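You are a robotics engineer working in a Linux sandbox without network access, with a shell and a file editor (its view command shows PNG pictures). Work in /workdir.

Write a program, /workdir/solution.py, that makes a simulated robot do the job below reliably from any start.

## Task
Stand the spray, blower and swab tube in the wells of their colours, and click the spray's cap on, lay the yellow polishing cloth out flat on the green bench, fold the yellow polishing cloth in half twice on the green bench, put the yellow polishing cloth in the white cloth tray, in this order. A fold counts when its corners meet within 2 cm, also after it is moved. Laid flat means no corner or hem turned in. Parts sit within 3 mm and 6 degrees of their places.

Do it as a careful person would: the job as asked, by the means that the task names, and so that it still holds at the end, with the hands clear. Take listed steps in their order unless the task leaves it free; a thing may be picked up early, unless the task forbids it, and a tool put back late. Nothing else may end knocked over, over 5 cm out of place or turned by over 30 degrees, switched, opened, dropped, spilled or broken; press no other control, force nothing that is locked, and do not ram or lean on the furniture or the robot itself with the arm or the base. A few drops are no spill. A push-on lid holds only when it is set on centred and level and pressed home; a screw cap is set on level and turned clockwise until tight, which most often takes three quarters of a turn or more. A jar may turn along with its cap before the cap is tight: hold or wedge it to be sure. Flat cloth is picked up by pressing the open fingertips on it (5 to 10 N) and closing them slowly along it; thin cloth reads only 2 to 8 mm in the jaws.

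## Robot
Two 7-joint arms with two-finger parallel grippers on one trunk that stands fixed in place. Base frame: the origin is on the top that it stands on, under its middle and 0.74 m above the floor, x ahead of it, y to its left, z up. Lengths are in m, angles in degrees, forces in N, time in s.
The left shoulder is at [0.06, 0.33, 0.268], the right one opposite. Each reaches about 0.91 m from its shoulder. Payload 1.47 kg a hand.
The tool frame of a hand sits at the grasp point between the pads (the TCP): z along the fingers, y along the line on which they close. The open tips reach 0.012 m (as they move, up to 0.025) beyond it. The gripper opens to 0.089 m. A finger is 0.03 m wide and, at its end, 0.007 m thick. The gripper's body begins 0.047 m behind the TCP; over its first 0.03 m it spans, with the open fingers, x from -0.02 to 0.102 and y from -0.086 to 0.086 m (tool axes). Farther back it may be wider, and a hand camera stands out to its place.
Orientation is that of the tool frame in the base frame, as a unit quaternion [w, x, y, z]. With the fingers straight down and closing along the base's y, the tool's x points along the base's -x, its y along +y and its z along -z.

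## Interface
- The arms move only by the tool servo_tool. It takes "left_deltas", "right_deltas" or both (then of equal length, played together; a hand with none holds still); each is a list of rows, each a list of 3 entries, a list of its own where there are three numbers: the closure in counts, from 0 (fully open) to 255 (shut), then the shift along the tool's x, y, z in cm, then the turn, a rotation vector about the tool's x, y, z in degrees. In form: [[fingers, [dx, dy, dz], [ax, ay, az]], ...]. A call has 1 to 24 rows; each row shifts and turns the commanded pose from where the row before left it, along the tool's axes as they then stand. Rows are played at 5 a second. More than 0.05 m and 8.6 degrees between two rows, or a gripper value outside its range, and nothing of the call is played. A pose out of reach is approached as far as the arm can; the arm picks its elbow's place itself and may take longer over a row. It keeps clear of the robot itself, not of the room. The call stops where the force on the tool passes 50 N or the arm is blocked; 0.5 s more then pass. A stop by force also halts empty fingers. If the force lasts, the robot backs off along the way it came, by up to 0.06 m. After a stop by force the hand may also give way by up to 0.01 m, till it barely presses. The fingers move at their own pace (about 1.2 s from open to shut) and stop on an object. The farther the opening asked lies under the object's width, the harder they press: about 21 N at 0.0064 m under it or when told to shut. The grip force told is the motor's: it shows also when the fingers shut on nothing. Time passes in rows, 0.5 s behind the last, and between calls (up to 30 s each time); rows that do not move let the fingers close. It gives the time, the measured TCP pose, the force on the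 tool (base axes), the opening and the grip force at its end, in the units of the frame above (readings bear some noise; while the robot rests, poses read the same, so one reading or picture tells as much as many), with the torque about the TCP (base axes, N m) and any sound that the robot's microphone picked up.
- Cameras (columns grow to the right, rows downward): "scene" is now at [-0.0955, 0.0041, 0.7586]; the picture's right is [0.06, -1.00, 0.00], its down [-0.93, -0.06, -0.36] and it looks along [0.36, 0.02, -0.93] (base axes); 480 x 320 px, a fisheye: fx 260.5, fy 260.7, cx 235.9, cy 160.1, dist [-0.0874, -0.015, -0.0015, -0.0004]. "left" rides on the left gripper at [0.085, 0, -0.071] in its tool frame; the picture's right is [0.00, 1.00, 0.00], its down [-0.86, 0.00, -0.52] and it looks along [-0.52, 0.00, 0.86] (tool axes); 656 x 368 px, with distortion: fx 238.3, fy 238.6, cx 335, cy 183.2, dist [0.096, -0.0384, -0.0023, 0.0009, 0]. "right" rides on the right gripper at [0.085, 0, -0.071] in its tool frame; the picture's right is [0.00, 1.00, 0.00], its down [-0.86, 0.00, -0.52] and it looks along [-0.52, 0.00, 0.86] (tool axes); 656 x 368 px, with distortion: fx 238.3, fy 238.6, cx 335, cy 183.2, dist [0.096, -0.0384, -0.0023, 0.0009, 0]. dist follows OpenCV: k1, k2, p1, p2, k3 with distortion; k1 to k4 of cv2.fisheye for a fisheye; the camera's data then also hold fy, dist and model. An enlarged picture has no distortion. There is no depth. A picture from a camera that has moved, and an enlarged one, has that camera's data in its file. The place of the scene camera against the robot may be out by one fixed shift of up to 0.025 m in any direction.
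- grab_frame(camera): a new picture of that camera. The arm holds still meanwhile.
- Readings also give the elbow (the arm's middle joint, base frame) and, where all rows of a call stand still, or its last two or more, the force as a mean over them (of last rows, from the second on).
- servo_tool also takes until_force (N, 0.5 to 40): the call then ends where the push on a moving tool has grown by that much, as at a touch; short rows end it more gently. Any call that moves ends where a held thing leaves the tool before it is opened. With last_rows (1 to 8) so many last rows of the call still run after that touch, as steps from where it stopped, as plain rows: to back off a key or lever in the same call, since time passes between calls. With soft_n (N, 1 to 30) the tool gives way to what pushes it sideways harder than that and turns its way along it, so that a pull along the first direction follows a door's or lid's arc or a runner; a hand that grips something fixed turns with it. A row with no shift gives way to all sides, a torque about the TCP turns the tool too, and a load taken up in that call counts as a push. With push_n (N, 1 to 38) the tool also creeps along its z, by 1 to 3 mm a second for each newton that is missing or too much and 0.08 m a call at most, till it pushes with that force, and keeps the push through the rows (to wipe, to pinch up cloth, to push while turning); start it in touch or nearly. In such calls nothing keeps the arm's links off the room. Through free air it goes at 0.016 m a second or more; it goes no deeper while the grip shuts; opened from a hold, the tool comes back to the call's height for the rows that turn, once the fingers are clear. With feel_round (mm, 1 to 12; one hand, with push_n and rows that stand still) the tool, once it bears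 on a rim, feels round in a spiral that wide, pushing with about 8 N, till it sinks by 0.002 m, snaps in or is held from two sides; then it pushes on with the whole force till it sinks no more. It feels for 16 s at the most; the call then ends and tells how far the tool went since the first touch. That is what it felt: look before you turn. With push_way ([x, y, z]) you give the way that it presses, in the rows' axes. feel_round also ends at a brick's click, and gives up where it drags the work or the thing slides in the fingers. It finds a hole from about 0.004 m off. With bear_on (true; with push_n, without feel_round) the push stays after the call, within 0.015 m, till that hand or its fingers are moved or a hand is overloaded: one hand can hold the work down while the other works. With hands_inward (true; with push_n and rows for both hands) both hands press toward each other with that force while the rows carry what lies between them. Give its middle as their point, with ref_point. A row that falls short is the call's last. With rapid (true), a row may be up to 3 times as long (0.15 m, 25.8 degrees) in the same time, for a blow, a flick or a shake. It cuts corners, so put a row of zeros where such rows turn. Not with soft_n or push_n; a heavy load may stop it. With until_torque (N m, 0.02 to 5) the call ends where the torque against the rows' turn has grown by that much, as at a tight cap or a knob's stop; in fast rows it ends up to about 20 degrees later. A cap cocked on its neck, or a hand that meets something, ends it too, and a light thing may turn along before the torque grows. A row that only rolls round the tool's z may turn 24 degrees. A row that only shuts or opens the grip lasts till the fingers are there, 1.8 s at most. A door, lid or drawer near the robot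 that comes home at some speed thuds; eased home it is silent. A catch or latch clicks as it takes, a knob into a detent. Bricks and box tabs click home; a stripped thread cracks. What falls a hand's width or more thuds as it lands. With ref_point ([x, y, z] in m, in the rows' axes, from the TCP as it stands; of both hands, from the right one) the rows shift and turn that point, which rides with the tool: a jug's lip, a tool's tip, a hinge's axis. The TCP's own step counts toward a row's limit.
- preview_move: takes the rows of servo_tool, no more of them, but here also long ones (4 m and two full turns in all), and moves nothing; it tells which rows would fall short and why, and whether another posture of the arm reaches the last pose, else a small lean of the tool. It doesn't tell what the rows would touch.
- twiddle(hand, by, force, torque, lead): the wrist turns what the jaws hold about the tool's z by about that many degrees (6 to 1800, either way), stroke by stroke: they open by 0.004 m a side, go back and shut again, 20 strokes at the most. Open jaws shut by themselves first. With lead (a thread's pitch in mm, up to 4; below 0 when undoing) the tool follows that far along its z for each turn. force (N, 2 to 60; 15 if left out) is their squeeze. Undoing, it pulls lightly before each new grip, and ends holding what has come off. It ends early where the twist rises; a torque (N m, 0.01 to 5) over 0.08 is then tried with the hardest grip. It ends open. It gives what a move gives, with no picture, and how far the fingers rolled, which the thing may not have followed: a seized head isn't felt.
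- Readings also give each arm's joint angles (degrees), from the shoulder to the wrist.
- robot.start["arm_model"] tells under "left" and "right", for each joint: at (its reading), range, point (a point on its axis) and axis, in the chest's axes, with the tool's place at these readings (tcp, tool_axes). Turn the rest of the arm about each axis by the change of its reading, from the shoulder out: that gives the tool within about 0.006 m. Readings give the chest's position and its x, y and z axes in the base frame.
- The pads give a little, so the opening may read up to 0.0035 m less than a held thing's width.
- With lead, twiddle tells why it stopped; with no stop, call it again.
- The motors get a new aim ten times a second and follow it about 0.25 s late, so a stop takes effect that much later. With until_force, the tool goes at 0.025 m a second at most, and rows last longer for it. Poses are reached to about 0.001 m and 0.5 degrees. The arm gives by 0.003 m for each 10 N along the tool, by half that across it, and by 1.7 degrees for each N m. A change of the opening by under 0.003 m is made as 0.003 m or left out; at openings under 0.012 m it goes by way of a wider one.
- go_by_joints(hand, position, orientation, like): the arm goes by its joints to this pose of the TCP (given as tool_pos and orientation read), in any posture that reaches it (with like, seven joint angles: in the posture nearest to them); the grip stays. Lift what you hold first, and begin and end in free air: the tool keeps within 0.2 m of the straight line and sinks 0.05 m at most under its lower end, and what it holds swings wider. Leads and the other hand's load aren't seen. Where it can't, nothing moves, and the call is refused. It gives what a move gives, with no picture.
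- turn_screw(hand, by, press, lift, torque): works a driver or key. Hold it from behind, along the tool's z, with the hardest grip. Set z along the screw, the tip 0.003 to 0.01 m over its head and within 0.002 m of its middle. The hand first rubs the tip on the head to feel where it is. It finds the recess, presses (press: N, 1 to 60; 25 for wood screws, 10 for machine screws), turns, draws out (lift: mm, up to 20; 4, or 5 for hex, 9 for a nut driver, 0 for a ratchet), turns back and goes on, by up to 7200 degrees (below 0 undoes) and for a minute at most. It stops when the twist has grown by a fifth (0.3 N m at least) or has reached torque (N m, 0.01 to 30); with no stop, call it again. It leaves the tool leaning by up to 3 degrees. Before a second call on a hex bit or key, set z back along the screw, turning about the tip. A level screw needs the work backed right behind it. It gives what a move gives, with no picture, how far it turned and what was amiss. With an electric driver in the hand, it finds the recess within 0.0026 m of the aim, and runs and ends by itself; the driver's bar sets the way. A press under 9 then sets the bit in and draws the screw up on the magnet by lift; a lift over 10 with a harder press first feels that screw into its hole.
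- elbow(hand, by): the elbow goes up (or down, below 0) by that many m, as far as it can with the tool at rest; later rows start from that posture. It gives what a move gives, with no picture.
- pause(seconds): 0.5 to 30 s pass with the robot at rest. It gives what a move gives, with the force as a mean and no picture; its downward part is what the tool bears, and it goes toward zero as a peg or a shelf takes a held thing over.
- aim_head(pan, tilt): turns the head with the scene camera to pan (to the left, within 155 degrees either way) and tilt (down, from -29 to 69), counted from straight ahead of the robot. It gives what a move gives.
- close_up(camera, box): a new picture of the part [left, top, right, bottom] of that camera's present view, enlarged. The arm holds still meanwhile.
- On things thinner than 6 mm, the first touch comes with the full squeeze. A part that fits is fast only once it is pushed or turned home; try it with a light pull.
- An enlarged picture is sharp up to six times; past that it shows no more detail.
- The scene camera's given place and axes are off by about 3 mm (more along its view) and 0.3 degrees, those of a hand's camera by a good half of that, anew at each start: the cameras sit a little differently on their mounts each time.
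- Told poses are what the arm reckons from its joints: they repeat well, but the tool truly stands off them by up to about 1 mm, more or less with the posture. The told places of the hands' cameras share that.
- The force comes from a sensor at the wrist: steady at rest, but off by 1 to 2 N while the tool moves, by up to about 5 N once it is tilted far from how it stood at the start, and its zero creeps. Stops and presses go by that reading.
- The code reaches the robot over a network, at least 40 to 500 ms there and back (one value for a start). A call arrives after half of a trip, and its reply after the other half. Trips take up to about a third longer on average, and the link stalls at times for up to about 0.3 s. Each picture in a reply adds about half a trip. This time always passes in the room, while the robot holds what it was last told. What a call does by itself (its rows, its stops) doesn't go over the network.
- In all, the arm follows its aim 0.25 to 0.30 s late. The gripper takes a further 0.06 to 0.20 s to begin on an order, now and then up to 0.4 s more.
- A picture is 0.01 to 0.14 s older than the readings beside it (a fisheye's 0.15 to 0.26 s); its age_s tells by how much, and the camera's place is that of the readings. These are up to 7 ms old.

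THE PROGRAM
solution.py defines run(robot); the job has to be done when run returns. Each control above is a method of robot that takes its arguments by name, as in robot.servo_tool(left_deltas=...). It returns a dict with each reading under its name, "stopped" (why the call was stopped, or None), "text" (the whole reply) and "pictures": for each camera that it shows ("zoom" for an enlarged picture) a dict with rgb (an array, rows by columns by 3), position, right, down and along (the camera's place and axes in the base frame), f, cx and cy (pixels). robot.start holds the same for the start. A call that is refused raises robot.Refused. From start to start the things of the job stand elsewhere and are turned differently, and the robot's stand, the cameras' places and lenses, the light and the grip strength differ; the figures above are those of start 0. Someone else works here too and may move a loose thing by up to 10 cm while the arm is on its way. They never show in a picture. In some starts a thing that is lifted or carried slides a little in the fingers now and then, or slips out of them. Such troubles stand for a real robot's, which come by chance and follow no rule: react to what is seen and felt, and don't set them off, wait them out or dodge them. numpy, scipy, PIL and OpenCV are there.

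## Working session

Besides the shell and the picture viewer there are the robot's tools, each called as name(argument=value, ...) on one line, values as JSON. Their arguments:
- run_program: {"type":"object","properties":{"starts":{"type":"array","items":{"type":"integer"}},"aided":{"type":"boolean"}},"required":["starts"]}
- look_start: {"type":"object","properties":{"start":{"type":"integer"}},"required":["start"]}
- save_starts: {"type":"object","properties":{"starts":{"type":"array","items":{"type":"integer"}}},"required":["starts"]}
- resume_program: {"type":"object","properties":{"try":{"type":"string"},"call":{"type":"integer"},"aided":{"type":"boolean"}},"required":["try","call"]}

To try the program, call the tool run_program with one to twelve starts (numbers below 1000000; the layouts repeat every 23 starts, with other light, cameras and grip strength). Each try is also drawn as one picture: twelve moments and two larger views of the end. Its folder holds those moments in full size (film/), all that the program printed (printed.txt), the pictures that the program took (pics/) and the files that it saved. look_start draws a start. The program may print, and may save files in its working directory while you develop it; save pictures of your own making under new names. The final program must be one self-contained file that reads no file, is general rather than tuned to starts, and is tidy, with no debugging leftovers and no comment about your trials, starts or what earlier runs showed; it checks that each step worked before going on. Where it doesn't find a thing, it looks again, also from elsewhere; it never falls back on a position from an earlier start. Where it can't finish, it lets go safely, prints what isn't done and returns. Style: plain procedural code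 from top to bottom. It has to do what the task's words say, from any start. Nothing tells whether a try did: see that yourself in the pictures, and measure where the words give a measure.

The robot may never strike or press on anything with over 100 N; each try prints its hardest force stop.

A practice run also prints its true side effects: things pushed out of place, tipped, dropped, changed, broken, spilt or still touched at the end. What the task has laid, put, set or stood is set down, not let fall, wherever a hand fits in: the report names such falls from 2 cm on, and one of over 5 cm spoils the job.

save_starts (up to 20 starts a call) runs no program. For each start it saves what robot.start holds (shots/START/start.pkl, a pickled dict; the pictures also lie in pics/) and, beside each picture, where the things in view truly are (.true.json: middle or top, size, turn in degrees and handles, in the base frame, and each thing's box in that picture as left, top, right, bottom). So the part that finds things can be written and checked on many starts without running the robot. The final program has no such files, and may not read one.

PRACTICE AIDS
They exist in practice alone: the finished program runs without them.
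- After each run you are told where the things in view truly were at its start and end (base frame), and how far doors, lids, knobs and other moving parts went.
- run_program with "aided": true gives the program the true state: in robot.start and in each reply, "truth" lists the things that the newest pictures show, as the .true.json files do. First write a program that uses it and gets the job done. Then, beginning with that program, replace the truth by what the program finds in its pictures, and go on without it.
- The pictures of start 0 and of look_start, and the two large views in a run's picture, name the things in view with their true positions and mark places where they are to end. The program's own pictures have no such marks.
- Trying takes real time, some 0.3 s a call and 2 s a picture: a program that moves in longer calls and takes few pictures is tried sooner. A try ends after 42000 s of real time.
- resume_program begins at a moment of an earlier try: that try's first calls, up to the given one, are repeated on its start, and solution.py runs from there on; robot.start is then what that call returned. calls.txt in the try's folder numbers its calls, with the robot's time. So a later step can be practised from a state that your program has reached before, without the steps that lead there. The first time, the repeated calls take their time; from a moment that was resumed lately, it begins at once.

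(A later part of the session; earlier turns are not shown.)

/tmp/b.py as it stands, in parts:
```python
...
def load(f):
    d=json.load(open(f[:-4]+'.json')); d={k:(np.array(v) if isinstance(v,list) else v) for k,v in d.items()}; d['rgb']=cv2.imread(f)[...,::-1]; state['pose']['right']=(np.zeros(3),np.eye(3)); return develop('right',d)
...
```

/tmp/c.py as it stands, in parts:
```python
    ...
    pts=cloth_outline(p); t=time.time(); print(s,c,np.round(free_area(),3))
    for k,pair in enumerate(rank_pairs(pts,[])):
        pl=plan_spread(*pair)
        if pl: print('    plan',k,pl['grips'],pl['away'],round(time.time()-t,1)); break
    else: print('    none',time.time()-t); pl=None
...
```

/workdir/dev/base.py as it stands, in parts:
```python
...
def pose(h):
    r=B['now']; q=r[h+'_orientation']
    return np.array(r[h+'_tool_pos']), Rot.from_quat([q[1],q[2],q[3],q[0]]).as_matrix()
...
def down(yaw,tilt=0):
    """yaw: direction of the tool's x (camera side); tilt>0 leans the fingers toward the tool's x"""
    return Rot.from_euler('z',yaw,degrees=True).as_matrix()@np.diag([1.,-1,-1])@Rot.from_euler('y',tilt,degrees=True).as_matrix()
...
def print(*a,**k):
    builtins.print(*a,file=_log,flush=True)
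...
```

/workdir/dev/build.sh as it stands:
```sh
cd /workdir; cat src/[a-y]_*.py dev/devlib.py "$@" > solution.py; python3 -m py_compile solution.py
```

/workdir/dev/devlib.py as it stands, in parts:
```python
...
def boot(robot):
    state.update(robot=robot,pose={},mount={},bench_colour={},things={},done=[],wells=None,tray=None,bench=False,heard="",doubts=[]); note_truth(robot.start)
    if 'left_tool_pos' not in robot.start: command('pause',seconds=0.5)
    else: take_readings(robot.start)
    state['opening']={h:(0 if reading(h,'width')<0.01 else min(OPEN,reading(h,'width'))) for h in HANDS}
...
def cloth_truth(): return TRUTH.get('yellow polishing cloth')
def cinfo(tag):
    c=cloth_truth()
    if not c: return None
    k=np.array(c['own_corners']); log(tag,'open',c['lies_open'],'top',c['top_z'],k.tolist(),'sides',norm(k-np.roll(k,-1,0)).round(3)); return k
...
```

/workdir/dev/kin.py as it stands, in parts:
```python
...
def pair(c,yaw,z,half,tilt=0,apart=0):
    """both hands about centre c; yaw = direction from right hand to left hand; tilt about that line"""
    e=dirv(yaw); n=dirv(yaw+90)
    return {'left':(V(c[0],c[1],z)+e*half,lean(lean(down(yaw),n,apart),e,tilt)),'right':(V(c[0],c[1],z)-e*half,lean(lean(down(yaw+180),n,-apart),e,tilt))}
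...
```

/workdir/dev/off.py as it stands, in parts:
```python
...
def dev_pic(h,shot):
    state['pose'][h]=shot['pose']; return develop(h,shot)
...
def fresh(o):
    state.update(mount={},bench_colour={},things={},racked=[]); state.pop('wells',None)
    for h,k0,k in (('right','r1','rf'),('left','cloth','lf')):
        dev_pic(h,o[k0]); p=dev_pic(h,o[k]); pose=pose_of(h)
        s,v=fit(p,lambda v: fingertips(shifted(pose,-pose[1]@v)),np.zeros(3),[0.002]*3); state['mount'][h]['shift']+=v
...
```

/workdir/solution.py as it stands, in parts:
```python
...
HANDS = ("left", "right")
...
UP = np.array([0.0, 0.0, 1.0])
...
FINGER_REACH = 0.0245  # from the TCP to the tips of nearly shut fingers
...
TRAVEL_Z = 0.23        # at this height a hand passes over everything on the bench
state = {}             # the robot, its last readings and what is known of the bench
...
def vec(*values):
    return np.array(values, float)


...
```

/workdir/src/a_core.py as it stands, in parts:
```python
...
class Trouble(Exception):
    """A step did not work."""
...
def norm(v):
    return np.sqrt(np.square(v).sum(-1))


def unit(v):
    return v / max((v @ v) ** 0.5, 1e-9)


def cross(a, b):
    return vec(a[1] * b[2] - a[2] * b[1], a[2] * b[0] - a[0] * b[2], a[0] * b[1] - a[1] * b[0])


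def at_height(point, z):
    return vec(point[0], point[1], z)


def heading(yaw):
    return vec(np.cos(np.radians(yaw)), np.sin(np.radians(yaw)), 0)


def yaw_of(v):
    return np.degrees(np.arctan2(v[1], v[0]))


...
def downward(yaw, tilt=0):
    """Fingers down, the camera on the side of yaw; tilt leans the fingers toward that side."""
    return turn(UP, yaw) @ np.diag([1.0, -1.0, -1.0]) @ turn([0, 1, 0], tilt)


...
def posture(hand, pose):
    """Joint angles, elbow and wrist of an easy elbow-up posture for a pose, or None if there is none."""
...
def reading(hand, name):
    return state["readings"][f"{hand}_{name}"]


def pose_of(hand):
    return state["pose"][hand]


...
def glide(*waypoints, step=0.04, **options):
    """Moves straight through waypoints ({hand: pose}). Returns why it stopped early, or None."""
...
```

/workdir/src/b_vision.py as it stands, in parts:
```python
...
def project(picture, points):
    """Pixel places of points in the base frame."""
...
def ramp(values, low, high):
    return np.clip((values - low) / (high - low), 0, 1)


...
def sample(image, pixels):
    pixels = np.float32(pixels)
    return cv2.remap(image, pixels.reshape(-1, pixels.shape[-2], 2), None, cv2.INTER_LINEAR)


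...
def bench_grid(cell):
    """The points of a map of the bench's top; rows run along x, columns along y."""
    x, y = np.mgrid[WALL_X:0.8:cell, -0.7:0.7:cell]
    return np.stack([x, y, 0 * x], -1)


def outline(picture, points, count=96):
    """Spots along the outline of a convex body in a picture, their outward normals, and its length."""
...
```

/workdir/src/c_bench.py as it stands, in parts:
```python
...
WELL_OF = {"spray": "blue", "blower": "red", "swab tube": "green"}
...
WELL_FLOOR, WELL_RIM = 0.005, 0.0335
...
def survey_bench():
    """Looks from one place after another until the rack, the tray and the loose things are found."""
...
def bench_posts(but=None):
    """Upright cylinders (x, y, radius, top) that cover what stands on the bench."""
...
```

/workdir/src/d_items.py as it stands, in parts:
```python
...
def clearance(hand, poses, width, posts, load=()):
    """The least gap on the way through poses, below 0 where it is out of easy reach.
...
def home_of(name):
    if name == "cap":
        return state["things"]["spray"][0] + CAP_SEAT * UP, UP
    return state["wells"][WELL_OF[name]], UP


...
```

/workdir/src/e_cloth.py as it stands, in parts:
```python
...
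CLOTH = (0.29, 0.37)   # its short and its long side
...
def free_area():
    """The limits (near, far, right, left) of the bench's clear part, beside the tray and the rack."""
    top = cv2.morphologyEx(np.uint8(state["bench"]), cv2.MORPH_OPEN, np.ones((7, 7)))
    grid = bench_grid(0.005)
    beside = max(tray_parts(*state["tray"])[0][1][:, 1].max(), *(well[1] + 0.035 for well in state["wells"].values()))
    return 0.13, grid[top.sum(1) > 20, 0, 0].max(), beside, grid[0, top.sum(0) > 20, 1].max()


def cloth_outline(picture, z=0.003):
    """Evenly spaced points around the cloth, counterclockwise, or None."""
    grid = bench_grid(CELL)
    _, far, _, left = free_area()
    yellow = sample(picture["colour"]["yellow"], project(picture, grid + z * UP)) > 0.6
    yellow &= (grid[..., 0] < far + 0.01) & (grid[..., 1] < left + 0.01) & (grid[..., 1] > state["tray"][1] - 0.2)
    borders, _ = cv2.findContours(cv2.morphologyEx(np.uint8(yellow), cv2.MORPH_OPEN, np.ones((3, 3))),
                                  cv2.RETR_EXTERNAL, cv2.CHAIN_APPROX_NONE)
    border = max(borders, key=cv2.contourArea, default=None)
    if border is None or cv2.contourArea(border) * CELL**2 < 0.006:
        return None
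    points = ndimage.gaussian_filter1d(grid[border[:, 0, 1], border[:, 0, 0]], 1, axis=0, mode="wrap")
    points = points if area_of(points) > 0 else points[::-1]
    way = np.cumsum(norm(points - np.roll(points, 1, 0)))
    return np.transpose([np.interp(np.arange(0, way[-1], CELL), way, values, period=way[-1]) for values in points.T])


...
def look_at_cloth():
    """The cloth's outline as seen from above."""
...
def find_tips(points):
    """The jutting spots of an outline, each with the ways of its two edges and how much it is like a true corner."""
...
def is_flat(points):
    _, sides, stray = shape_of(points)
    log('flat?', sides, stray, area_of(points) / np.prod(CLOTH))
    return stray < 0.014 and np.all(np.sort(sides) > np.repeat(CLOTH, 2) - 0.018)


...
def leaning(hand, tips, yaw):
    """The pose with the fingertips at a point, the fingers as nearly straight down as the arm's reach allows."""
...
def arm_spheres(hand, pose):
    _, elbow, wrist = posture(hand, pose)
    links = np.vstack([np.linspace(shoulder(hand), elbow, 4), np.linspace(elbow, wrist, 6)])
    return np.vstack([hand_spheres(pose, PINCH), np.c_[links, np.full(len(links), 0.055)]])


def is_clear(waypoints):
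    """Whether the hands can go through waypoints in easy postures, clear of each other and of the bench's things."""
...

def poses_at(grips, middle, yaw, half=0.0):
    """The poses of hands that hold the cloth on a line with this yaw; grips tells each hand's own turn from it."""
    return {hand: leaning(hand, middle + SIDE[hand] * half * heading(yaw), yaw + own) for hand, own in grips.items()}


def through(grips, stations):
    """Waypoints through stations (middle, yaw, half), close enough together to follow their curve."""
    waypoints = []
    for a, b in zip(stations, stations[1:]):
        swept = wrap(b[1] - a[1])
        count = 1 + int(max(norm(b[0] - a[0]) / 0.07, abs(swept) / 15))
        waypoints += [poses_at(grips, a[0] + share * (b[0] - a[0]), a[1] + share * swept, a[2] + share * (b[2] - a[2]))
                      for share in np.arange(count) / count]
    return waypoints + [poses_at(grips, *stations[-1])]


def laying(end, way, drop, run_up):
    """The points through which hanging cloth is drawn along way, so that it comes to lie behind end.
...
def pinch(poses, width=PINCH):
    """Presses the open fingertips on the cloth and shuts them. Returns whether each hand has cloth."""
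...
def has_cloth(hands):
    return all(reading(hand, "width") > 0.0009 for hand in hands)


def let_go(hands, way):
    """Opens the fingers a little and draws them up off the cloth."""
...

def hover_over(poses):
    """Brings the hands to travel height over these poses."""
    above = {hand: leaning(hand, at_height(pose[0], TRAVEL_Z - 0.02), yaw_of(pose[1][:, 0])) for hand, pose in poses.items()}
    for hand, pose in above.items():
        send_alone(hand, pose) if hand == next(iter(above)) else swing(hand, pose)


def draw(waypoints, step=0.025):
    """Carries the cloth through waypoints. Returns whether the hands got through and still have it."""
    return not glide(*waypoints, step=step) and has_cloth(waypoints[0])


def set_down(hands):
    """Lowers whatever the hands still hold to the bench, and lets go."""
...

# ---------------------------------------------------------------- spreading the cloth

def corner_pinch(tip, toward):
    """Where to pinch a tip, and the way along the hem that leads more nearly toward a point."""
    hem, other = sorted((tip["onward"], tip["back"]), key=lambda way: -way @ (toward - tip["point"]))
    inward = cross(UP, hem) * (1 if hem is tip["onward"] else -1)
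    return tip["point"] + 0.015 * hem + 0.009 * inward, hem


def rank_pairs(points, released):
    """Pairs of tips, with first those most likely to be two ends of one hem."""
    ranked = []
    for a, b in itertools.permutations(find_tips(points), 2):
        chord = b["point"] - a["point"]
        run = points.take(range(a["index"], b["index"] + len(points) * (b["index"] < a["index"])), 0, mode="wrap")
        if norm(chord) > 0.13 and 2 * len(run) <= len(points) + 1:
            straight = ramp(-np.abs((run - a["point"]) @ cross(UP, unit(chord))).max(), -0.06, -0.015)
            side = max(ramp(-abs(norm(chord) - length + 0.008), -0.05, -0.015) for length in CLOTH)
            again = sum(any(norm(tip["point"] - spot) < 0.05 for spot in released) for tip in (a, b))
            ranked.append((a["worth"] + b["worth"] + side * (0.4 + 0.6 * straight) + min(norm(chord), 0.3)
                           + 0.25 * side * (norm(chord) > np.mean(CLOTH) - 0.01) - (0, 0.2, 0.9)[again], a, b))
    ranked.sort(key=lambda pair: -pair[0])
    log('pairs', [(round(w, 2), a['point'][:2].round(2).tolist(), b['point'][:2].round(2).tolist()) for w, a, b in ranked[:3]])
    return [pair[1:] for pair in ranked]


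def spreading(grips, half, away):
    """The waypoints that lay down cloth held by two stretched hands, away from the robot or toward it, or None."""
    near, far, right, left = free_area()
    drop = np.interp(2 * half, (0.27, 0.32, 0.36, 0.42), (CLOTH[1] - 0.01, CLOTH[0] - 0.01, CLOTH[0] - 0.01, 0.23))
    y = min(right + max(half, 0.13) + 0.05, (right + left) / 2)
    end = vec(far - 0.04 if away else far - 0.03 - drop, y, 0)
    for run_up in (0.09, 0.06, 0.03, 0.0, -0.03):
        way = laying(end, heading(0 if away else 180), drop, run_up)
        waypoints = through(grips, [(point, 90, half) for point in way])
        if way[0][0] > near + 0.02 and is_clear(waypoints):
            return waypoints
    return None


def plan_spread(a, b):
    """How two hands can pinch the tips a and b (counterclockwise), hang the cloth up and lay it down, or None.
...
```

```bash
cd /workdir; cat src/d_items.py; cat dev/e13.py
```

```text
# ---------------------------------------------------------------- standing things in the rack

PAD = 0.01             # from the TCP to the middle of the pads
CAP_SEAT = 0.086       # the height of the cap's foot on the spray
HOVER = 0.035          # how high a carried thing passes over its goal


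def clearance(hand, poses, width, posts, load=()):
    """The least gap on the way through poses, below 0 where it is out of easy reach.

    load is a list of spheres (x, y, z, radius) in the tool frame."""
    least, before = 1.0, None
    way = [between(a, b, share) for a, b in zip(poses, poses[1:])
           for share in np.arange(0, 1, 1 / (1 + int(max(norm(b[0] - a[0]) / 0.025, turn_between(a, b) / 12))))]
    for pose in poses[-1:] + way[::-1]:
        easy = posture(hand, pose)
        if easy is None or least <= 0 or (before is not None and np.abs(easy[0] - before).max() > 45):
            return -1.0
        spheres = hand_spheres(pose, width)
        carried = [(*(pose[0] + pose[1] @ sphere[:3]), sphere[3]) for sphere in load]
        least = min(least, gap_to_posts(np.vstack([spheres, *carried]), posts),
                    (spheres[:, 2] - spheres[:, 3] + 0.015 * (spheres[:, 3] < 0.01)).min(),
                    gap_to_posts(vec([*easy[2], 0.055]), robot_posts()))
        before = easy[0]
    return least


def grip_of(name, place):
    return THINGS[name]["grip" if place[1][2] > 0.5 else "waist"]


def yaws_for(place):
    """The hand's yaws that suit a standing or a lying thing."""
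    return range(-180, 180, 15) if abs(place[1][2]) > 0.5 else [yaw_of(place[1]), yaw_of(-place[1])]


def grip_pose(name, place, yaw, tilt):
    axes = downward(yaw, tilt)
    pads = place[0] + grip_of(name, place)[0] * place[1]
    if name == "blower" and place[1][2] > 0.5:
        return pads - FINGER_REACH * axes[:, 2], axes  # the tips alone bear on its tapering nozzle
    lowest = 0.0165 * np.cos(np.radians(tilt)) + 0.015 * abs(np.sin(np.radians(tilt)))
    pads[2] = max(pads[2], floor_at(pads) + lowest + 0.002)
    return pads - PAD * axes[:, 2], axes


def in_tool(pose, place):
    return (place[0] - pose[0]) @ pose[1], place[1] @ pose[1]


def set_pose(held, place, yaw):
    """The hand's pose that puts a held thing (its place in the tool frame) in a place."""
    tilt = np.arctan2(held[1][0], -held[1][2]) - np.arctan2(place[1] @ heading(yaw), place[1][2])
    axes = downward(yaw, np.degrees(tilt))
    return place[0] - axes @ held[0], axes


def load_spheres(name, held):
    thing = THINGS[name]
    heights = np.arange(0.008, thing["height"], 0.012)
    radii = [next(radius for top, radius in thing["bulk"] if top >= height) for height in heights]
    return [(*(held[0] + max(height, 0.7 * radius) * held[1]), radius) for height, radius in zip(heights, radii)]


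def home_of(name):
    if name == "cap":
        return state["things"]["spray"][0] + CAP_SEAT * UP, UP
    return state["wells"][WELL_OF[name]], UP


def spare_spots(posts):
    """Free spots on the bench, the handiest first."""
    room = cv2.distanceTransform(np.uint8(state["bench"]), cv2.DIST_L2, 5) * 0.005
    spots = bench_grid(0.005)[::6, ::6][room[::6, ::6] > 0.04]
    gaps = [min(gap_to_posts(vec([*spot, 0]), posts), 0.09) for spot in spots]
    order = np.argsort([abs(norm((spot - shoulder("right"))[:2]) - 0.48) + 0.2 * abs(spot[1] + 0.25) - 4 * gap
                        for spot, gap in zip(spots, gaps)])
    return [spots[k] for k in order if gaps[k] > 0.04]


def carry_route(hand, name, grip, goal, held, width, posts):
    """The lowest clear way from a grip to a pose just over the goal's rim, or None."""
    foot = goal[0] + goal[1] @ held[0]
    rim = WELL_FLOOR + THINGS["spray"]["height"] if foot[2] > CAP_SEAT else WELL_RIM
    over = shifted(goal, max(rim + HOVER - foot[2], HOVER) * UP)
    lifted = shifted(grip, 0.03 * UP)
    for lift, radius in itertools.product((0.0, 0.025, 0.05, 0.09, 0.12), (0.25, 0.3, 0.36)):
        z = goal[0][2] - foot[2] + WELL_RIM + HOVER + lift
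        first, last = raised(lifted, z), raised(over, z)
        middle = raised(between(first, last, 0.5), last[0][2] - 0.03)
        route = [lifted, unfolded(hand, first, radius - 0.03), unfolded(hand, middle, radius),
                 unfolded(hand, last, min(radius, 0.27)), over]
        if clearance(hand, route[1:], width, posts, load_spheres(name, held)) > 0.008 \
                and clearance(hand, route[:2], width, posts, load_spheres(name, held)) > 0.003:
            return route
    return None


def plan_transfer(hand, name, goals, slack):
    """The easiest way to take a thing to one of some places, or None. The jaws open by slack more than it needs."""
    place, posts = state["things"][name], bench_posts(but=name)
    width = grip_of(name, place)[1]
    choices = []

    def cost(pose, opening):
        gap = clearance(hand, approach(hand, pose), opening, posts)
        if gap < 0.003:
            return np.inf
        joints = posture(hand, pose)[0]
        return max(0.02 - gap, 0) / 0.008 + (joints[4] / 60) ** 2 + (joints[6] / 130) ** 2 + ramp(joints[3], 160, 177)

    for tilt in (0, -10, -20, -30, -40, -48, 12) if place[1][2] > 0.5 else (0, -20, -30, -36, 30, 45, 55, 62):
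        puts, pairs = {}, []
        for yaw in yaws_for(place):
            grip = grip_pose(name, place, yaw, tilt)
            held, first = in_tool(grip, place), cost(grip, width + slack)
            kind = tuple(np.round(held[1], 2))
            if first < np.inf and kind not in puts:
                puts[kind] = [(cost(set_pose(held, goal, to), width + 0.014), goal, to)
                              for goal in goals for to in yaws_for(goal)]
            pairs += [(abs(tilt) / 25 + first + second + abs(wrap(yaw - to)) / 180, yaw, tilt, goal, to)
                      for second, goal, to in puts.get(kind, []) if first + second < np.inf]
        choices += sorted(pairs, key=lambda pair: pair[0])[:12]
    for _, yaw, tilt, goal, to in sorted(choices, key=lambda choice: choice[0]):
        grip = grip_pose(name, place, yaw, tilt)
        held = in_tool(grip, place)
        if carry_route(hand, name, grip, set_pose(held, goal, to), held, width, posts):
            return dict(hand=hand, yaw=yaw, tilt=tilt, goal=goal, goal_yaw=to, opening=width + slack)
    return None


def handy_lies(name, spots, posts):
    """Ways to lay a thing on these spots, such that a slanted grip can then stand it up."""
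    thing, places = THINGS[name], []
    for spot, aside in itertools.product(spots, (0, -25, 25)):
        yaw = yaw_of(spot - shoulder("right")) + aside
        place = spot + heading(yaw) * thing["height"] / 2 + thing["radius"] * UP, -heading(yaw)
        if clearance("right", approach("right", grip_pose(name, place, yaw, 55)), 0.075, posts) > 0.006:
            places.append(place)
    return places[:18:3]


def choose_transfer(name):
    """Plans the way home for a thing; failing that, to stand it on a spare spot or to lay it there more handily."""
    standing, posts = state["things"][name][1][2] > 0.5, bench_posts(but=name)
    spots = spare_spots(posts)
    upright = [(spot, UP) for spot in spots[:24:4]]
    aims = ([home_of(name)], upright) if standing else (upright, handy_lies(name, spots[:40], posts))
    for hand, slack, goals in itertools.product(HANDS[::-1], (0.026, 0.01), aims):
        plan = plan_transfer(hand, name, goals, slack)
        if plan:
            return dict(plan, home=standing and goals is not upright)
    raise Trouble(f"there is no room to grip the {name}")


def thing_points(name, place):
    return np.vstack([points for _, points in thing_parts(name, *place)])


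def refine_place(hand, name, place):
    """A thing's place as an enlarged picture shows it, or None if it is not there."""
    picture = without_others(close_up(hand, thing_points(name, place)), name)
    if abs(place[1][2]) > 0.5:
        score, found = fit_standing(picture, name, place[0], 0.003)
    else:
        score, found = fit_lying(picture, name, place[0] + place[1] * THINGS[name]["height"] / 2, yaw_of(place[1]), 0.003)
    return found if score > 0.3 and norm(found[0] - place[0]) < 0.008 else None


def pick_up(name, plan):
    """Grips a thing, looking at it again on the way. Returns the grip's pose, or None if the thing is not as planned."""
    hand, place = plan["hand"], state["things"][name]
    width = grip_of(name, place)[1]
    way = approach(hand, grip_pose(name, place, plan["yaw"], plan["tilt"]))
    send_alone(hand, way[0])
    if hand not in state["mount"]:
        look_from(hand, way[0])
    state["opening"][hand] = plan["opening"]
    for pose in way[:2]:
        move({hand: pose})
        if name not in spot_things(photograph(hand)) and pose is way[1]:
            del state["things"][name]
            return None
        now = state["things"][name]
        if (norm(now[0] - place[0]) > 0.012 or now[1] @ place[1] < 0.98
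                or clearance(hand, way, plan["opening"], bench_posts(but=name)) < 0):
            return None
    place = refine_place(hand, name, now)
    if place is None:
        return None
    yaw = min(yaws_for(place), key=lambda yaw: abs(wrap(yaw - plan["yaw"])))
    state["things"][name], way = place, approach(hand, grip_pose(name, place, yaw, plan["tilt"]))
    move({hand: way[2]}, step=0.02)
    if glide({hand: way[3]}, step=0.005, until_force=5):
        return None
    set_opening([hand], 0)
    return way[3] if abs(reading(hand, "width") - width) < 0.007 else None


def press_down(hand, force, **options):
    closure = int(round(255 * (1 - state["opening"][hand] / OPEN)))
    command("servo_tool", **{f"{hand}_deltas": [[closure, [0, 0, 0], [0, 0, 0]]] * 6}, push_n=force,
            push_way=(-UP @ pose_of(hand)[1]).tolist(), **options)


def lower_to(hand, pose):
    """Lowers the held thing till it touches. Returns how far over the pose that was."""
    if not glide({hand: shifted(pose, 0.006 * UP)}, step=0.005, until_force=4):
        glide({hand: shifted(pose, -0.004 * UP)}, step=0.0015, until_force=4)
    return pose_of(hand)[0][2] - pose[0][2]


def carry(hand, route):
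    """Takes the held thing through a route. Returns whether that went well."""
    return not (glide({hand: route[0]}, step=0.015) or glide(*({hand: pose} for pose in route[1:]), step=0.025))


def insert(hand, goal, feel):
    """Lowers the held thing into its well, feeling for the way in if told to. Returns whether it went in."""
    short = lower_to(hand, goal)
    if short > 0.024 and feel:
        press_down(hand, 8, feel_round=6)
    elif 0.006 < short < 0.024:
        lower_to(hand, goal)
    return pose_of(hand)[0][2] - goal[0][2] < 0.02


def set_cap_on(hand, goal, feel):
    """Sets the held cap on the spray, and presses as hard as the grip allows. Returns whether it went on."""
    spray = state["things"]["spray"]
    score, found = fit_standing(close_up(hand, thing_points("spray", spray)), "spray", spray[0], 0.002)
    if score > 0.2 and norm(found[0] - spray[0]) < 0.004:
        goal, state["things"]["spray"] = shifted(goal, found[0] - spray[0]), found
    move({hand: raised(goal, pose_of(hand)[0][2])})
    state["heard"] = ""
    if lower_to(hand, goal) > 0.019 and feel:
        press_down(hand, 8, feel_round=4)
    for force in (10, 20):
        if not state["heard"] and pose_of(hand)[0][2] - goal[0][2] < 0.019:
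            press_down(hand, force, bear_on=True)
    return pose_of(hand)[0][2] - goal[0][2] < 0.009 or bool(state["heard"])


def click_cap(hand):
    """Presses on the cap with shut fingertips, unless it has clicked already."""
    axes = pose_of(hand)[1]
    tip = vec(-0.014 * np.clip(10 * axes[2, 0], -1, 1), 0, FINGER_REACH)
    for _ in range(2):
        if not state["heard"]:
            touch = home_of("cap")[0] + THINGS["cap"]["height"] * UP - axes @ tip, axes
            set_opening([hand], 0)
            move({hand: shifted(touch, 0.02 * UP)}, step=0.02)
            lower_to(hand, touch)
            for force in (24, 38, 38):
                if not state["heard"]:
                    press_down(hand, force, bear_on=True)
            move({hand: approach(hand, touch)[1]}, step=0.02)
    if not state["heard"]:
        state["doubts"].append("the cap was pressed on, but no click was heard")


def transfer(name, plan, feel):
    """Takes a thing to the place of a plan, else back to where it was. Returns whether it got there."""
    hand, grip = plan["hand"], pick_up(name, plan)
    place, route = state["things"].get(name), None
    if grip:
        held, width = in_tool(grip, place), grip_of(name, place)[1]
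        goal = set_pose(held, plan["goal"], plan["goal_yaw"])
        route = carry_route(hand, name, grip, goal, held, width, bench_posts(but=name))
    if route is None:
        set_opening([hand], max(reading(hand, "width") + 0.014, state["opening"][hand], 0.04))
        return False
    there = carry(hand, route)
    if there and plan["home"]:
        there = (set_cap_on if name == "cap" else insert)(hand, goal, feel)
    elif there:
        lower_to(hand, goal)
    if reading(hand, "width") < 0.002:
        del state["things"][name]
        return False
    if not there:
        here = pose_of(hand)[0]
        done = min(range(len(route)), key=lambda k: norm(route[k][0] - here))
        if carry(hand, [shifted(pose, 0.01 * UP) for pose in route[done::-1]]):
            lower_to(hand, grip)
    set_opening([hand], width + 0.014)
    state["things"][name] = plan["goal"] if there else place
    return there


def is_home(hand, name):
    """Whether a thing is seen standing in its place."""
    home = home_of(name)
    picture = close_up(hand, thing_points(name, home), 25)
    score, found = fit(picture, lambda v: thing_parts(name, home[0] + [*v, 0]), [0, 0], [0.002] * 2)
    log('is_home', name, score, found)
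    return score > (0.3 if name in ("blower", "cap") else 0.17) and norm(found) < 0.008


def put_home(name):
    for attempt in range(10):
        if name not in state["things"]:
            command("pause", seconds=2)
            search_for(name)
        plan = choose_transfer(name)
        hand = plan["hand"]
        if transfer(name, plan, feel=attempt % 3 == 2):
            move(*({hand: pose} for pose in approach(hand, pose_of(hand))[2:0:-1]))
            if plan["home"] and is_home(hand, name):
                if name == "cap":
                    click_cap(hand)
                state["done"].append(name)
                return
            if plan["home"] or name not in spot_things(photograph(hand)):
                del state["things"][name]
    raise Trouble(f"the {name} could not be put in its place")
trace('choose_transfer','lower_to','search_for')
CUR={}
_transfer=transfer
def transfer(name,plan):
    CUR.clear(); CUR.update(name=name); log('believed',short(state['things'][name]),'true',true_place(name)); r=_transfer(name,plan); log('transfer',r); return r
_pick=pick_up
def pick_up(name,plan):
    g=_pick(name,plan)
    if g: CUR['held']=in_tool(g,state['things'][name]); log('gripped w',reading(plan['hand'],'width'),short(state['things'][name]),true_place(name))
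    else: log('not gripped',short(state['things'].get(name)),true_place(name))
    return g
_lower=lower_to
def lower_to(hand,pose):
    command('grab_frame',camera=hand); p=pose_of(hand); t=true_place(CUR['name'])
    if t: log('slide',(vec(*t[0])-p[0]-p[1]@(CUR['held'][0]+CUR['held'][1]*THINGS[CUR['name']]['height']/2)).round(3),t[1],'w',reading(hand,'width'))
    return _lower(hand,pose)
def run(robot):
    boot(robot)
    try:
        survey_bench(); log(short(state['tray']),short(tuple(state['wells'].values())))
        for name in THINGS: put_home(name); log('DONE',name,true_place(name))
        rise('right')
    except Trouble as t: log('TROUBLE',t); print(t)
_play=play
def play(paths,**o):
    r=_play(paths,**o); h=list(paths)[0]; t=true_place(CUR.get('name','cap'))
    if state['opening'][h]==0 and 'held' in CUR and t and not o:
        p=pose_of(h); log('  carry z',p[0][2].round(3),'d',(vec(*t[0])-p[0]-p[1]@(CUR['held'][0]+CUR['held'][1]*THINGS[CUR['name']]['height']/2)).round(3),t[1],'w',reading(h,'width'))
    return r
```

```bash
cd /workdir; cat > /tmp/d.py <<'EOF'
exec(open('/workdir/dev/off.py').read())
def log(*a): pass
def why(waypoints):
    posts=bench_posts(); out=[]
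    for h in waypoints[0]:
        for i,w in enumerate(waypoints):
            e=posture(h,w[h])
            if e is None: out.append((h,i,'posture',w[h][0].round(2).tolist(),round(yaw_of(w[h][1][:,0])))); break
        else:
            c=clearance(h,[w[h] for w in waypoints],PINCH,posts)
            if c<0.004: out.append((h,'clear',round(c,3)))
    if not out:
        for i,point in enumerate(waypoints):
            a,b=(arm_spheres(hand,point[hand]) for hand in HANDS)
            g=(norm(a[:, None, :3] - b[:, :3]) - a[:, None, 3] - b[:, 3]).min()
            if g<0.012: out.append(('gap',i,round(g,3)));break
    return out
for s in (1,2,6,7,9,12):
    o=pickle.load(open(f'runs/016_start{s}/out.pkl','rb')); fresh(o)
    p=dev_pic('left',o['cloth']); T=o['truth']; c=vec(*T['bench']['top']); tray=c+[0.22,-0.22,0]
    state['tray']=vec(tray[0],tray[1],0); state['wells']={k:tray+[-0.189,d,WELL_FLOOR] for k,d in (('green',.095),('red',.034),('blue',-.029))}
    state['things']={n:home_of(n) for n in WELL_OF}
    state['bench']=sample(p["colour"]["bench"], project(p, bench_grid(0.005))) > 0.5
    pts=cloth_outline(p); print(s,c,np.round(free_area(),3))
    near, far, right, left = free_area()
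    for a,b in rank_pairs(pts,[])[:1]:
        (first, hem_a), (second, hem_b) = corner_pinch(a, b["point"]), corner_pinch(b, a["point"])
        options = [(True, {"right": (first, hem_a), "left": (second, -hem_b)}),(False, {"left": (first, -hem_a), "right": (second, hem_b)})]
        for away,spots in options:
            line = spots["left"][0] - spots["right"][0]
            middle, yaw, half = spots["right"][0] + line / 2, yaw_of(line), norm(line) / 2
            for turns in ((0, 0), (180, 0), (0, 180), (180, 180)):
                grips = dict(zip(HANDS, turns))
                poses = {hand: (spot + (FINGER_REACH + 0.0015) * UP, downward(yaw_of(hem) + grips[hand])) for hand, (spot, hem) in spots.items()}
                hung = vec(0.4, (right + left) / 2 - 0.04, 0.34), 90, half
                lift = through(grips, [(middle + 0.1 * UP, yaw, half), (middle + 0.24 * UP, yaw, half), hung])
                print('  ',away,turns,round(yaw),round(half,3),why([poses]+lift),[bool(spreading(grips,max(half,side/2-0.018),away)) for side in CLOTH])
EOF
python3 /tmp/d.py 2>&1 | cut -c1-260
```

```text
1 [0.21 0.05 0.  ] [ 0.13  0.6  -0.04  0.49]
   True (0, 0) 47 0.078 [('gap', 0, np.float64(-0.013))] [True, True]
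   True (180, 0) 47 0.078 [('gap', 0, np.float64(-0.007))] [True, True]
   True (0, 180) 47 0.078 [('right', 4, 'posture', [0.3, 0.09, 0.3], -119)] [True, True]
   True (180, 180) 47 0.078 [('right', 4, 'posture', [0.3, 0.09, 0.3], -119)] [True, True]
   False (0, 0) -133 0.078 [('left', 8, 'posture', [0.29, 0.19, 0.31], 159), ('right', 'clear', -1.0)] [True, True]
   False (180, 0) -133 0.078 [('right', 'clear', -1.0)] [True, True]
   False (0, 180) -133 0.078 [('left', 8, 'posture', [0.29, 0.19, 0.31], 159)] [False, True]
   False (180, 180) -133 0.078 [('gap', 0, np.float64(-0.032))] [False, True]
2 [0.21 0.   0.  ] [ 0.13  0.6  -0.09  0.44]
   True (0, 0) -77 0.08 [('gap', 0, np.float64(-0.086))] [True, True]
   True (180, 0) -77 0.08 [('left', 4, 'posture', [0.27, 0.05, 0.27], 117)] [True, True]
   True (0, 180) -77 0.08 [('right', 12, 'posture', [0.3, 0.07, 0.34], -132)] [True, True]
   True (180, 180) -77 0.08 [('right', 12, 'posture', [0.3, 0.07, 0.34], -132), ('left', 4, 'posture', [0.27, 0.05, 0.27], 117)] [True, True]
   False (0, 0) 103 0.08 [('left', 0, 'posture', [0.21, 0.2, 0.03], 146)] [True, True]
   False (180, 0) 103 0.08 [('left', 0, 'posture', [0.21, 0.2, 0.03], -34)] [True, True]
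   False (0, 180) 103 0.08 [('left', 0, 'posture', [0.21, 0.2, 0.03], 146)] [False, True]
   False (180, 180) 103 0.08 [('left', 0, 'posture', [0.21, 0.2, 0.03], -34)] [False, True]
6 [0.21 0.   0.  ] [ 0.13  0.6  -0.09  0.44]
   True (0, 0) 52 0.089 [('gap', 1, np.float64(-0.003))] [True, True]
   True (180, 0) 52 0.089 [('gap', 1, np.float64(-0.042))] [True, True]
   True (0, 180) 52 0.089 [('right', 1, 'posture', [0.27, 0.03, 0.12], -128)] [True, True]
   True (180, 180) 52 0.089 [('right', 1, 'posture', [0.27, 0.03, 0.12], -128)] [True, True]
   False (0, 0) -128 0.089 [('left', 9, 'posture', [0.3, 0.17, 0.32], 147), ('right', 1, 'posture', [0.38, 0.17, 0.12], -128)] [True, True]
   False (180, 0) -128 0.089 [('right', 1, 'posture', [0.38, 0.17, 0.12], -128)] [True, True]
   False (0, 180) -128 0.089 [('left', 9, 'posture', [0.3, 0.17, 0.32], 147)] [False, True]
   False (180, 180) -128 0.089 [('gap', 0, np.float64(-0.027))] [False, True]
7 [ 0.16 -0.05  0.  ] [ 0.13  0.56 -0.14  0.39]
   True (0, 0) -87 0.08 [('right', 1, 'posture', [0.12, 0.16, 0.12], -87)] [False, True]
   True (180, 0) -87 0.08 [('right', 1, 'posture', [0.12, 0.16, 0.12], -87), ('left', 1, 'posture', [0.13, 0.0, 0.12], 93)] [False, True]
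   True (0, 180) -87 0.08 [('right', 12, 'posture', [0.27, 0.03, 0.34], -134)] [False, True]
   True (180, 180) -87 0.08 [('right', 12, 'posture', [0.27, 0.03, 0.34], -134), ('left', 1, 'posture', [0.13, 0.0, 0.12], 93)] [False, True]
   False (0, 0) 93 0.08 [('left', 0, 'posture', [0.12, 0.16, 0.03], 46)] [True, True]
   False (180, 0) 93 0.08 [('left', 0, 'posture', [0.12, 0.16, 0.03], -134)] [True, True]
   False (0, 180) 93 0.08 [('left', 0, 'posture', [0.12, 0.16, 0.03], 46), ('right', 'clear', -1.0)] [False, True]
   False (180, 180) 93 0.08 [('left', 0, 'posture', [0.12, 0.16, 0.03], -134), ('right', 'clear', -1.0)] [False, True]
9 [0.16 0.   0.  ] [ 0.13  0.56 -0.09  0.44]
   True (0, 0) -96 0.073 [('right', 0, 'posture', [0.15, 0.19, 0.03], -112), ('left', 11, 'posture', [0.26, 0.16, 0.33], 149)] [True, True]
   True (180, 0) -96 0.073 [('right', 0, 'posture', [0.15, 0.19, 0.03], -112)] [True, True]
   True (0, 180) -96 0.073 [('left', 11, 'posture', [0.26, 0.16, 0.33], 149)] [True, True]
   True (180, 180) -96 0.073 [('gap', 0, np.float64(-0.088))] [True, True]
   False (0, 0) 84 0.073 [('left', 0, 'posture', [0.15, 0.19, 0.03], 68)] [True, True]
   False (180, 0) 84 0.073 [('left', 0, 'posture', [0.15, 0.19, 0.03], -112)] [True, True]
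   False (0, 180) 84 0.073 [('left', 0, 'posture', [0.15, 0.19, 0.03], 68), ('right', 0, 'posture', [0.13, 0.05, 0.03], -95)] [False, True]
   False (180, 180) 84 0.073 [('left', 0, 'posture', [0.15, 0.19, 0.03], -112), ('right', 0, 'posture', [0.13, 0.05, 0.03], -95)] [False, True]
12 [0.21 0.05 0.  ] [ 0.13  0.6  -0.04  0.49]
   True (0, 0) 35 0.079 [('gap', 0, np.float64(0.005))] [True, True]
   True (180, 0) 35 0.079 [('gap', 0, np.float64(-0.042))] [True, True]
   True (0, 180) 35 0.079 [('right', 4, 'posture', [0.34, 0.09, 0.29], -131)] [True, True]
   True (180, 180) 35 0.079 [('right', 4, 'posture', [0.34, 0.09, 0.29], -131)] [True, True]
   False (0, 0) -145 0.079 [('left', 7, 'posture', [0.32, 0.18, 0.31], 160), ('right', 0, 'posture', [0.45, 0.18, 0.03], -114)] [True, True]
   False (180, 0) -145 0.079 [('right', 0, 'posture', [0.45, 0.18, 0.03], -114)] [True, True]
   False (0, 180) -145 0.079 [('left', 7, 'posture', [0.32, 0.18, 0.31], 160)] [False, True]
   False (180, 180) -145 0.079 [('gap', 0, np.float64(-0.031))] [False, True]
```

View /tmp/m.png

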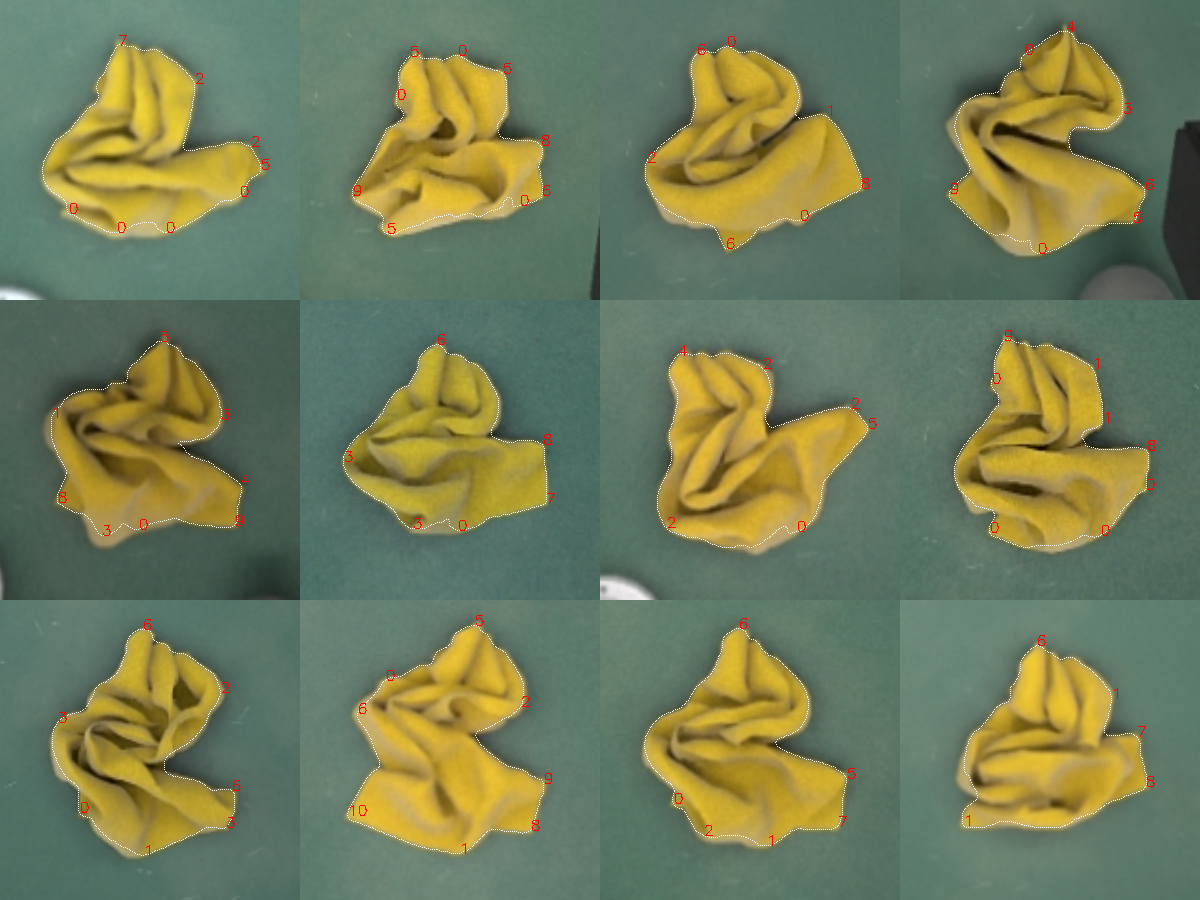

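```bash
cd /workdir; python3 - <<'EOF'
s=open('src/e_cloth.py').read()
s=s.replace("> 0.6\n    yellow &=","> 0.35\n    yellow &=")
a=s.index('def poses_at'); b=s.index('def through')
s=s[:a]+'''def poses_at(grips, middle, yaw, half):
    """The poses of hands that hold the cloth on a line; grips tells each hand's end of it and its own turn from it."""
    return {hand: leaning(hand, middle + end * half * heading(yaw), yaw + own) for hand, (end, own) in grips.items()}


'''+s[b:]
a=s.index('def hover_over'); b=s.index('def draw(')
s=s[:a]+'''def hover_over(poses):
    """Brings the hands to travel height over these poses."""
    for count, hand in enumerate(sorted(poses)):
        above = leaning(hand, at_height(poses[hand][0], TRAVEL_Z - 0.02), yaw_of(poses[hand][1][:, 0]))
        (swing if count else send_alone)(hand, above)


'''+s[b:]
a=s.index('# ---------------------------------------------------------------- spreading')
s=s[:a]+'''# ---------------------------------------------------------------- spreading the cloth

def corner_pinch(tip, end):
    """Where to pinch a tip at the first (-1) or the last (1) end of a hem, and that hem's counterclockwise way."""
    hem = tip["onward"] if end < 0 else -tip["back"]
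    return tip["point"] - end * 0.015 * hem + 0.009 * cross(UP, hem), hem, end


def rank_pairs(points, released):
    """Pairs of tips in counterclockwise order, with first those most likely to be the two ends of one hem."""
    ranked = []
    for a, b in itertools.permutations(find_tips(points), 2):
        chord = b["point"] - a["point"]
        run = points.take(range(a["index"], b["index"] + len(points) * (b["index"] < a["index"])), 0, mode="wrap")
        if norm(chord) > 0.21 and len(run) < 0.56 * len(points):
            straight = ramp(-np.abs((run - a["point"]) @ cross(UP, unit(chord))).max(), -0.06, -0.015)
            side = max(ramp(-abs(norm(chord) - length + 0.008), -0.05, -0.015) for length in CLOTH)
            again = sum(any(norm(tip["point"] - spot) < 0.05 for spot in released) for tip in (a, b))
            ranked.append((a["worth"] + b["worth"] + side * (0.4 + 0.6 * straight) + 2 * min(norm(chord), 0.42)
                           - (0, 0.2, 0.9)[again], a, b))
    ranked.sort(key=lambda pair: -pair[0])
    log('pairs', [(round(float(w), 2), a['point'][:2].round(2).tolist(), b['point'][:2].round(2).tolist()) for w, a, b in ranked[:4]])
    return [(a, b) for worth, a, b in ranked if worth > max(1.3, ranked[0][0] - 0.7)]


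def spreading(grips, half, way):
    """The waypoints that lay hanging cloth down along the yaw way, or None."""
    near, far, right, left = free_area()
    drop = np.interp(2 * half, (0, 0.27, 0.32, 0.36, 0.42), (0.43, CLOTH[1] - 0.01, CLOTH[0] - 0.01, CLOTH[0] - 0.01, 0.23))
    size = np.abs(drop * heading(way)) + np.abs(max(2 * half, 0.27) * heading(way + 90))
    middle = vec(far - 0.035 - size[0] / 2, min(right + 0.055 + size[1] / 2, (right + left) / 2), 0)
    for run_up in (0.09, 0.06, 0.03, 0.0, -0.03):
        points = laying(middle + drop / 2 * heading(way), heading(way), drop, run_up)
        waypoints = through(grips, [(point, way + 90, half) for point in points])
        if points[0][0] > near + 0.02 and points[0][1] > right and is_clear(waypoints):
            return waypoints
    return None


def plan_hold(spots, way):
    """How hands can pinch their spots, hang the cloth up and lay it down along the yaw way, or None.

    The cloth is laid down with the outer fingers leading, so that its hem is not left turned in."""
    near, far, right, left = free_area()
    (first, hem, _), (last, _, _) = (pick(spots.values(), key=lambda spot: spot[2]) for pick in (min, max))
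    middle, yaw, half = (first + last) / 2, yaw_of(last - first if len(spots) == 2 else hem), norm(last - first) / 2
    hung = vec(0.4, (right + left) / 2 - 0.04, 0.34 if half else 0.44), way + 90, half
    for turns in itertools.product((0, 180), repeat=len(spots)):
        grips = {hand: (spots[hand][2], own) for hand, own in zip(spots, turns)}
        poses = {hand: (spot + (FINGER_REACH + 0.0015) * UP, downward(yaw_of(hem) + grips[hand][1]))
                 for hand, (spot, hem, _) in spots.items()}
        lift = through(grips, [(middle + 0.1 * UP, yaw, half), (middle + 0.24 * UP, yaw, half), hung])
        halves = [max(half, side / 2 - 0.018) for side in CLOTH] if half else [0]
        if is_clear([poses] + lift) and all(spreading(grips, wide, way) for wide in halves):
            return dict(poses=poses, grips=grips, lift=lift, hung=hung, way=way)
    return None


def spread_plans(points, released):
    """Ways to take the cloth, the best first: by two tips, else by one, which draws it out for the next round."""
    for a, b in rank_pairs(points, released):
        options = [({"right": corner_pinch(a, -1), "left": corner_pinch(b, 1)}, 0),
                   ({"left": corner_pinch(a, -1), "right": corner_pinch(b, 1)}, 180)]
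        yield from (plan_hold(*option) for option in options[::1 if a["point"][1] < b["point"][1] else -1])
    tips = sorted(find_tips(points), key=lambda tip: -tip["worth"] - 4 * norm(tip["point"] - points.mean(0)))
    for (hand, way), tip, end in itertools.product((("left", 90), ("right", 0), ("right", -90)), tips, (-1, 1)):
        yield plan_hold({hand: corner_pinch(tip, end)}, way)


def stretch(grips, middle, yaw, half):
    """Draws the hands apart till the cloth between them is taut. Returns half their distance then."""
    glide(*(poses_at(grips, middle, yaw, wider) for wider in np.arange(half, 0.25, 0.02)), step=0.01, until_force=2.5)
    tips = [pose_of(hand)[0] + FINGER_REACH * pose_of(hand)[1][:, 2] for hand in HANDS]
    return norm(tips[0] - tips[1]) / 2 - 0.004


def spread_once(plan):
    """Hangs the cloth from the hands and lays it down. Returns where the hands let it go."""
    grips, way = plan["grips"], plan["way"]
    hover_over(plan["poses"])
    if pinch(plan["poses"]) and draw(plan["lift"]):
        half = stretch(grips, *plan["hung"]) if len(grips) == 2 else 0
        log('stretched', 2 * half, [reading(hand, "width") for hand in grips])
        waypoints = spreading(grips, half, way)
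        if waypoints and has_cloth(grips) and draw(waypoints):
            let_go(grips, heading(way))
            return [at_height(pose[0], 0) for pose in waypoints[-1].values()]
    set_down(grips)
    return []


def spread_cloth():
    """Lays the cloth out flat. Returns its outline."""
    released = []
    for _ in range(12):
        points = look_at_cloth()
        if is_flat(points):
            return points
        plan = next(filter(None, spread_plans(points, released)), None)
        if plan is None:
            raise Trouble("there is no room to take the cloth")
        released = spread_once(plan)
    raise Trouble("the cloth could not be laid out flat")
'''
open('src/e_cloth.py','w').write(s)
c=open('/tmp/c.py').read()
c=c.replace("""    for k,pair in enumerate(rank_pairs(pts,[])):
        pl=plan_spread(*pair)
        if pl: print('    plan',k,pl['grips'],pl['away'],round(time.time()-t,1)); break""","""    for k,pl in enumerate(spread_plans(pts,[])):
        if pl: print('    plan',k,pl['grips'],pl['way'],round(time.time()-t,1)); break""")
open('dev/heaptest.py','w').write(c)
EOF
python3 dev/heaptest.py | cut -c1-220
```

```text
1 [0.21 0.05 0.  ] [ 0.13  0.6  -0.04  0.49]
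    pairs [(1.31, [0.24, 0.3], [0.24, 0.07])]
    plan 2 {'left': (-1, 180)} 90 0.1
2 [0.21 0.   0.  ] [ 0.13  0.6  -0.09  0.44]
    pairs []
    plan 2 {'left': (-1, 180)} 90 0.1
6 [0.21 0.   0.  ] [ 0.13  0.6  -0.09  0.44]
    pairs [(1.97, [0.26, 0.02], [0.39, 0.18]), (1.57, [0.28, 0.24], [0.26, 0.02])]
    plan 2 {'left': (-1, 180), 'right': (1, 0)} 180 0.2
7 [ 0.16 -0.05  0.  ] [ 0.13  0.56 -0.14  0.39]
    pairs []
    plan 2 {'left': (-1, 180)} 90 0.1
9 [0.16 0.   0.  ] [ 0.13  0.56 -0.09  0.44]
    pairs [(1.69, [0.31, 0.11], [0.11, 0.17])]
    plan 3 {'left': (1, 180)} 90 0.2
12 [0.21 0.05 0.  ] [ 0.13  0.6  -0.04  0.49]
    pairs []
    plan 0 {'left': (-1, 180)} 90 0.0
16 [0.21 0.   0.  ] [ 0.13  0.6  -0.09  0.44]
    pairs [(1.14, [0.17, 0.27], [0.27, 0.07]), (0.85, [0.17, 0.27], [0.29, 0.09])]
    plan 0 {'left': (-1, 180)} 90 0.0
17 [0.21 0.   0.  ] [ 0.13   0.595 -0.09   0.44 ]
    pairs []
    plan 0 {'left': (-1, 180)} 90 0.0
18 [ 0.21 -0.05  0.  ] [ 0.13   0.595 -0.14   0.39 ]
    pairs [(1.44, [0.23, 0.12], [0.43, 0.2]), (1.3, [0.43, 0.2], [0.2, 0.21])]
    plan 4 {'left': (-1, 180)} 90 0.2
19 [0.21 0.05 0.  ] [ 0.13  0.6  -0.04  0.49]
    pairs [(1.98, [0.46, 0.15], [0.27, 0.28]), (1.77, [0.38, 0.27], [0.26, 0.1]), (1.69, [0.26, 0.1], [0.46, 0.15]), (1.19, [0.26, 0.1], [0.41, 0.24])]
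    plan 8 {'left': (-1, 180)} 90 0.3
21 [0.21 0.   0.  ] [ 0.13  0.6  -0.09  0.44]
    pairs [(1.89, [0.22, 0.09], [0.42, 0.19]), (1.25, [0.42, 0.19], [0.21, 0.23]), (1.19, [0.2, 0.17], [0.42, 0.19]), (1.19, [0.42, 0.19], [0.2, 0.17])]
    plan 3 {'left': (1, 180)} 90 0.1
22 [0.21 0.   0.  ] [ 0.13   0.6   -0.09   0.445]
    pairs []
    plan 0 {'left': (-1, 180)} 90 0.0
```

```bash
cd /workdir; cat > dev/clothlog.py <<'EOF'
VIEWS=[]; LAST={}
def top_view(p,pts=None,tag=''):
    x,y=np.mgrid[.65:.05:-.002,.52:-.28:-.002]
    im=np.ascontiguousarray(sample(np.float32(p['rgb']),project(p,np.stack([x,y,0*x+.003],-1))).astype(np.uint8)[...,::-1])
    c=cloth_truth()
    if c:
        for i,k in enumerate(c['own_corners']): cv2.circle(im,UV(k),2,(255,0,0),-1); cv2.putText(im,f"{i}" + (f"^{k[2]*1000:.0f}" if k[2]>0.008 else ''),UV(k),0,.4,(255,0,0),1)
        tag+=f" open {c['lies_open']}"
    if pts is not None:
        for t in find_tips(pts): cv2.putText(im,f"{t['worth']*9.4:.0f}",tuple(np.add(UV(t['point']),(-8,12))),0,.35,(0,0,255),1)
    cv2.putText(im,tag,(2,12),0,.45,(255,255,255),1)
    VIEWS.append(im); save_views()
def UV(q): return (int((.52-q[1])*500),int((.65-q[0])*500))
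def save_views():
    v=VIEWS+[0*VIEWS[0]]*(-len(VIEWS)%4)
    cv2.imwrite('views.png',np.vstack([np.hstack(v[i:i+4]) for i in range(0,len(v),4)]))
_outline=cloth_outline
def cloth_outline(p,*a,**k):
    pts=_outline(p,*a,**k); cinfo('cloth'); top_view(p,pts,str(_n[0]))
    LAST.setdefault('shots',[]).append(dict(pic={k:v for k,v in p.items() if k not in('colour','blurred','smooth','light')},truth=cloth_truth(),pts=pts,call=_n[0]))
    pickle.dump(dict(shots=LAST['shots'],state={k:v for k,v in state.items() if k not in('robot','readings')}),open('out.pkl','wb'))
    return pts
_pinch=pinch
def pinch(poses,*a,**k):
    if VIEWS:
        for h,(q,R) in poses.items(): cv2.line(VIEWS[-1],UV(q-R[:,1]*.02),UV(q+R[:,1]*.02),(0,0,0) if h=='left' else (255,0,255),2)
        save_views()
    return _pinch(poses,*a,**k)
EOF
cat > dev/e16.py <<'EOF'
def run(robot):
    boot(robot)
    try:
        survey_bench(); spread_cloth(); log('FLAT')
    except Trouble as t: log('TROUBLE',t); print(t)
EOF
sh dev/build.sh dev/clothlog.py dev/e16.py
```

```text
(no output)
```

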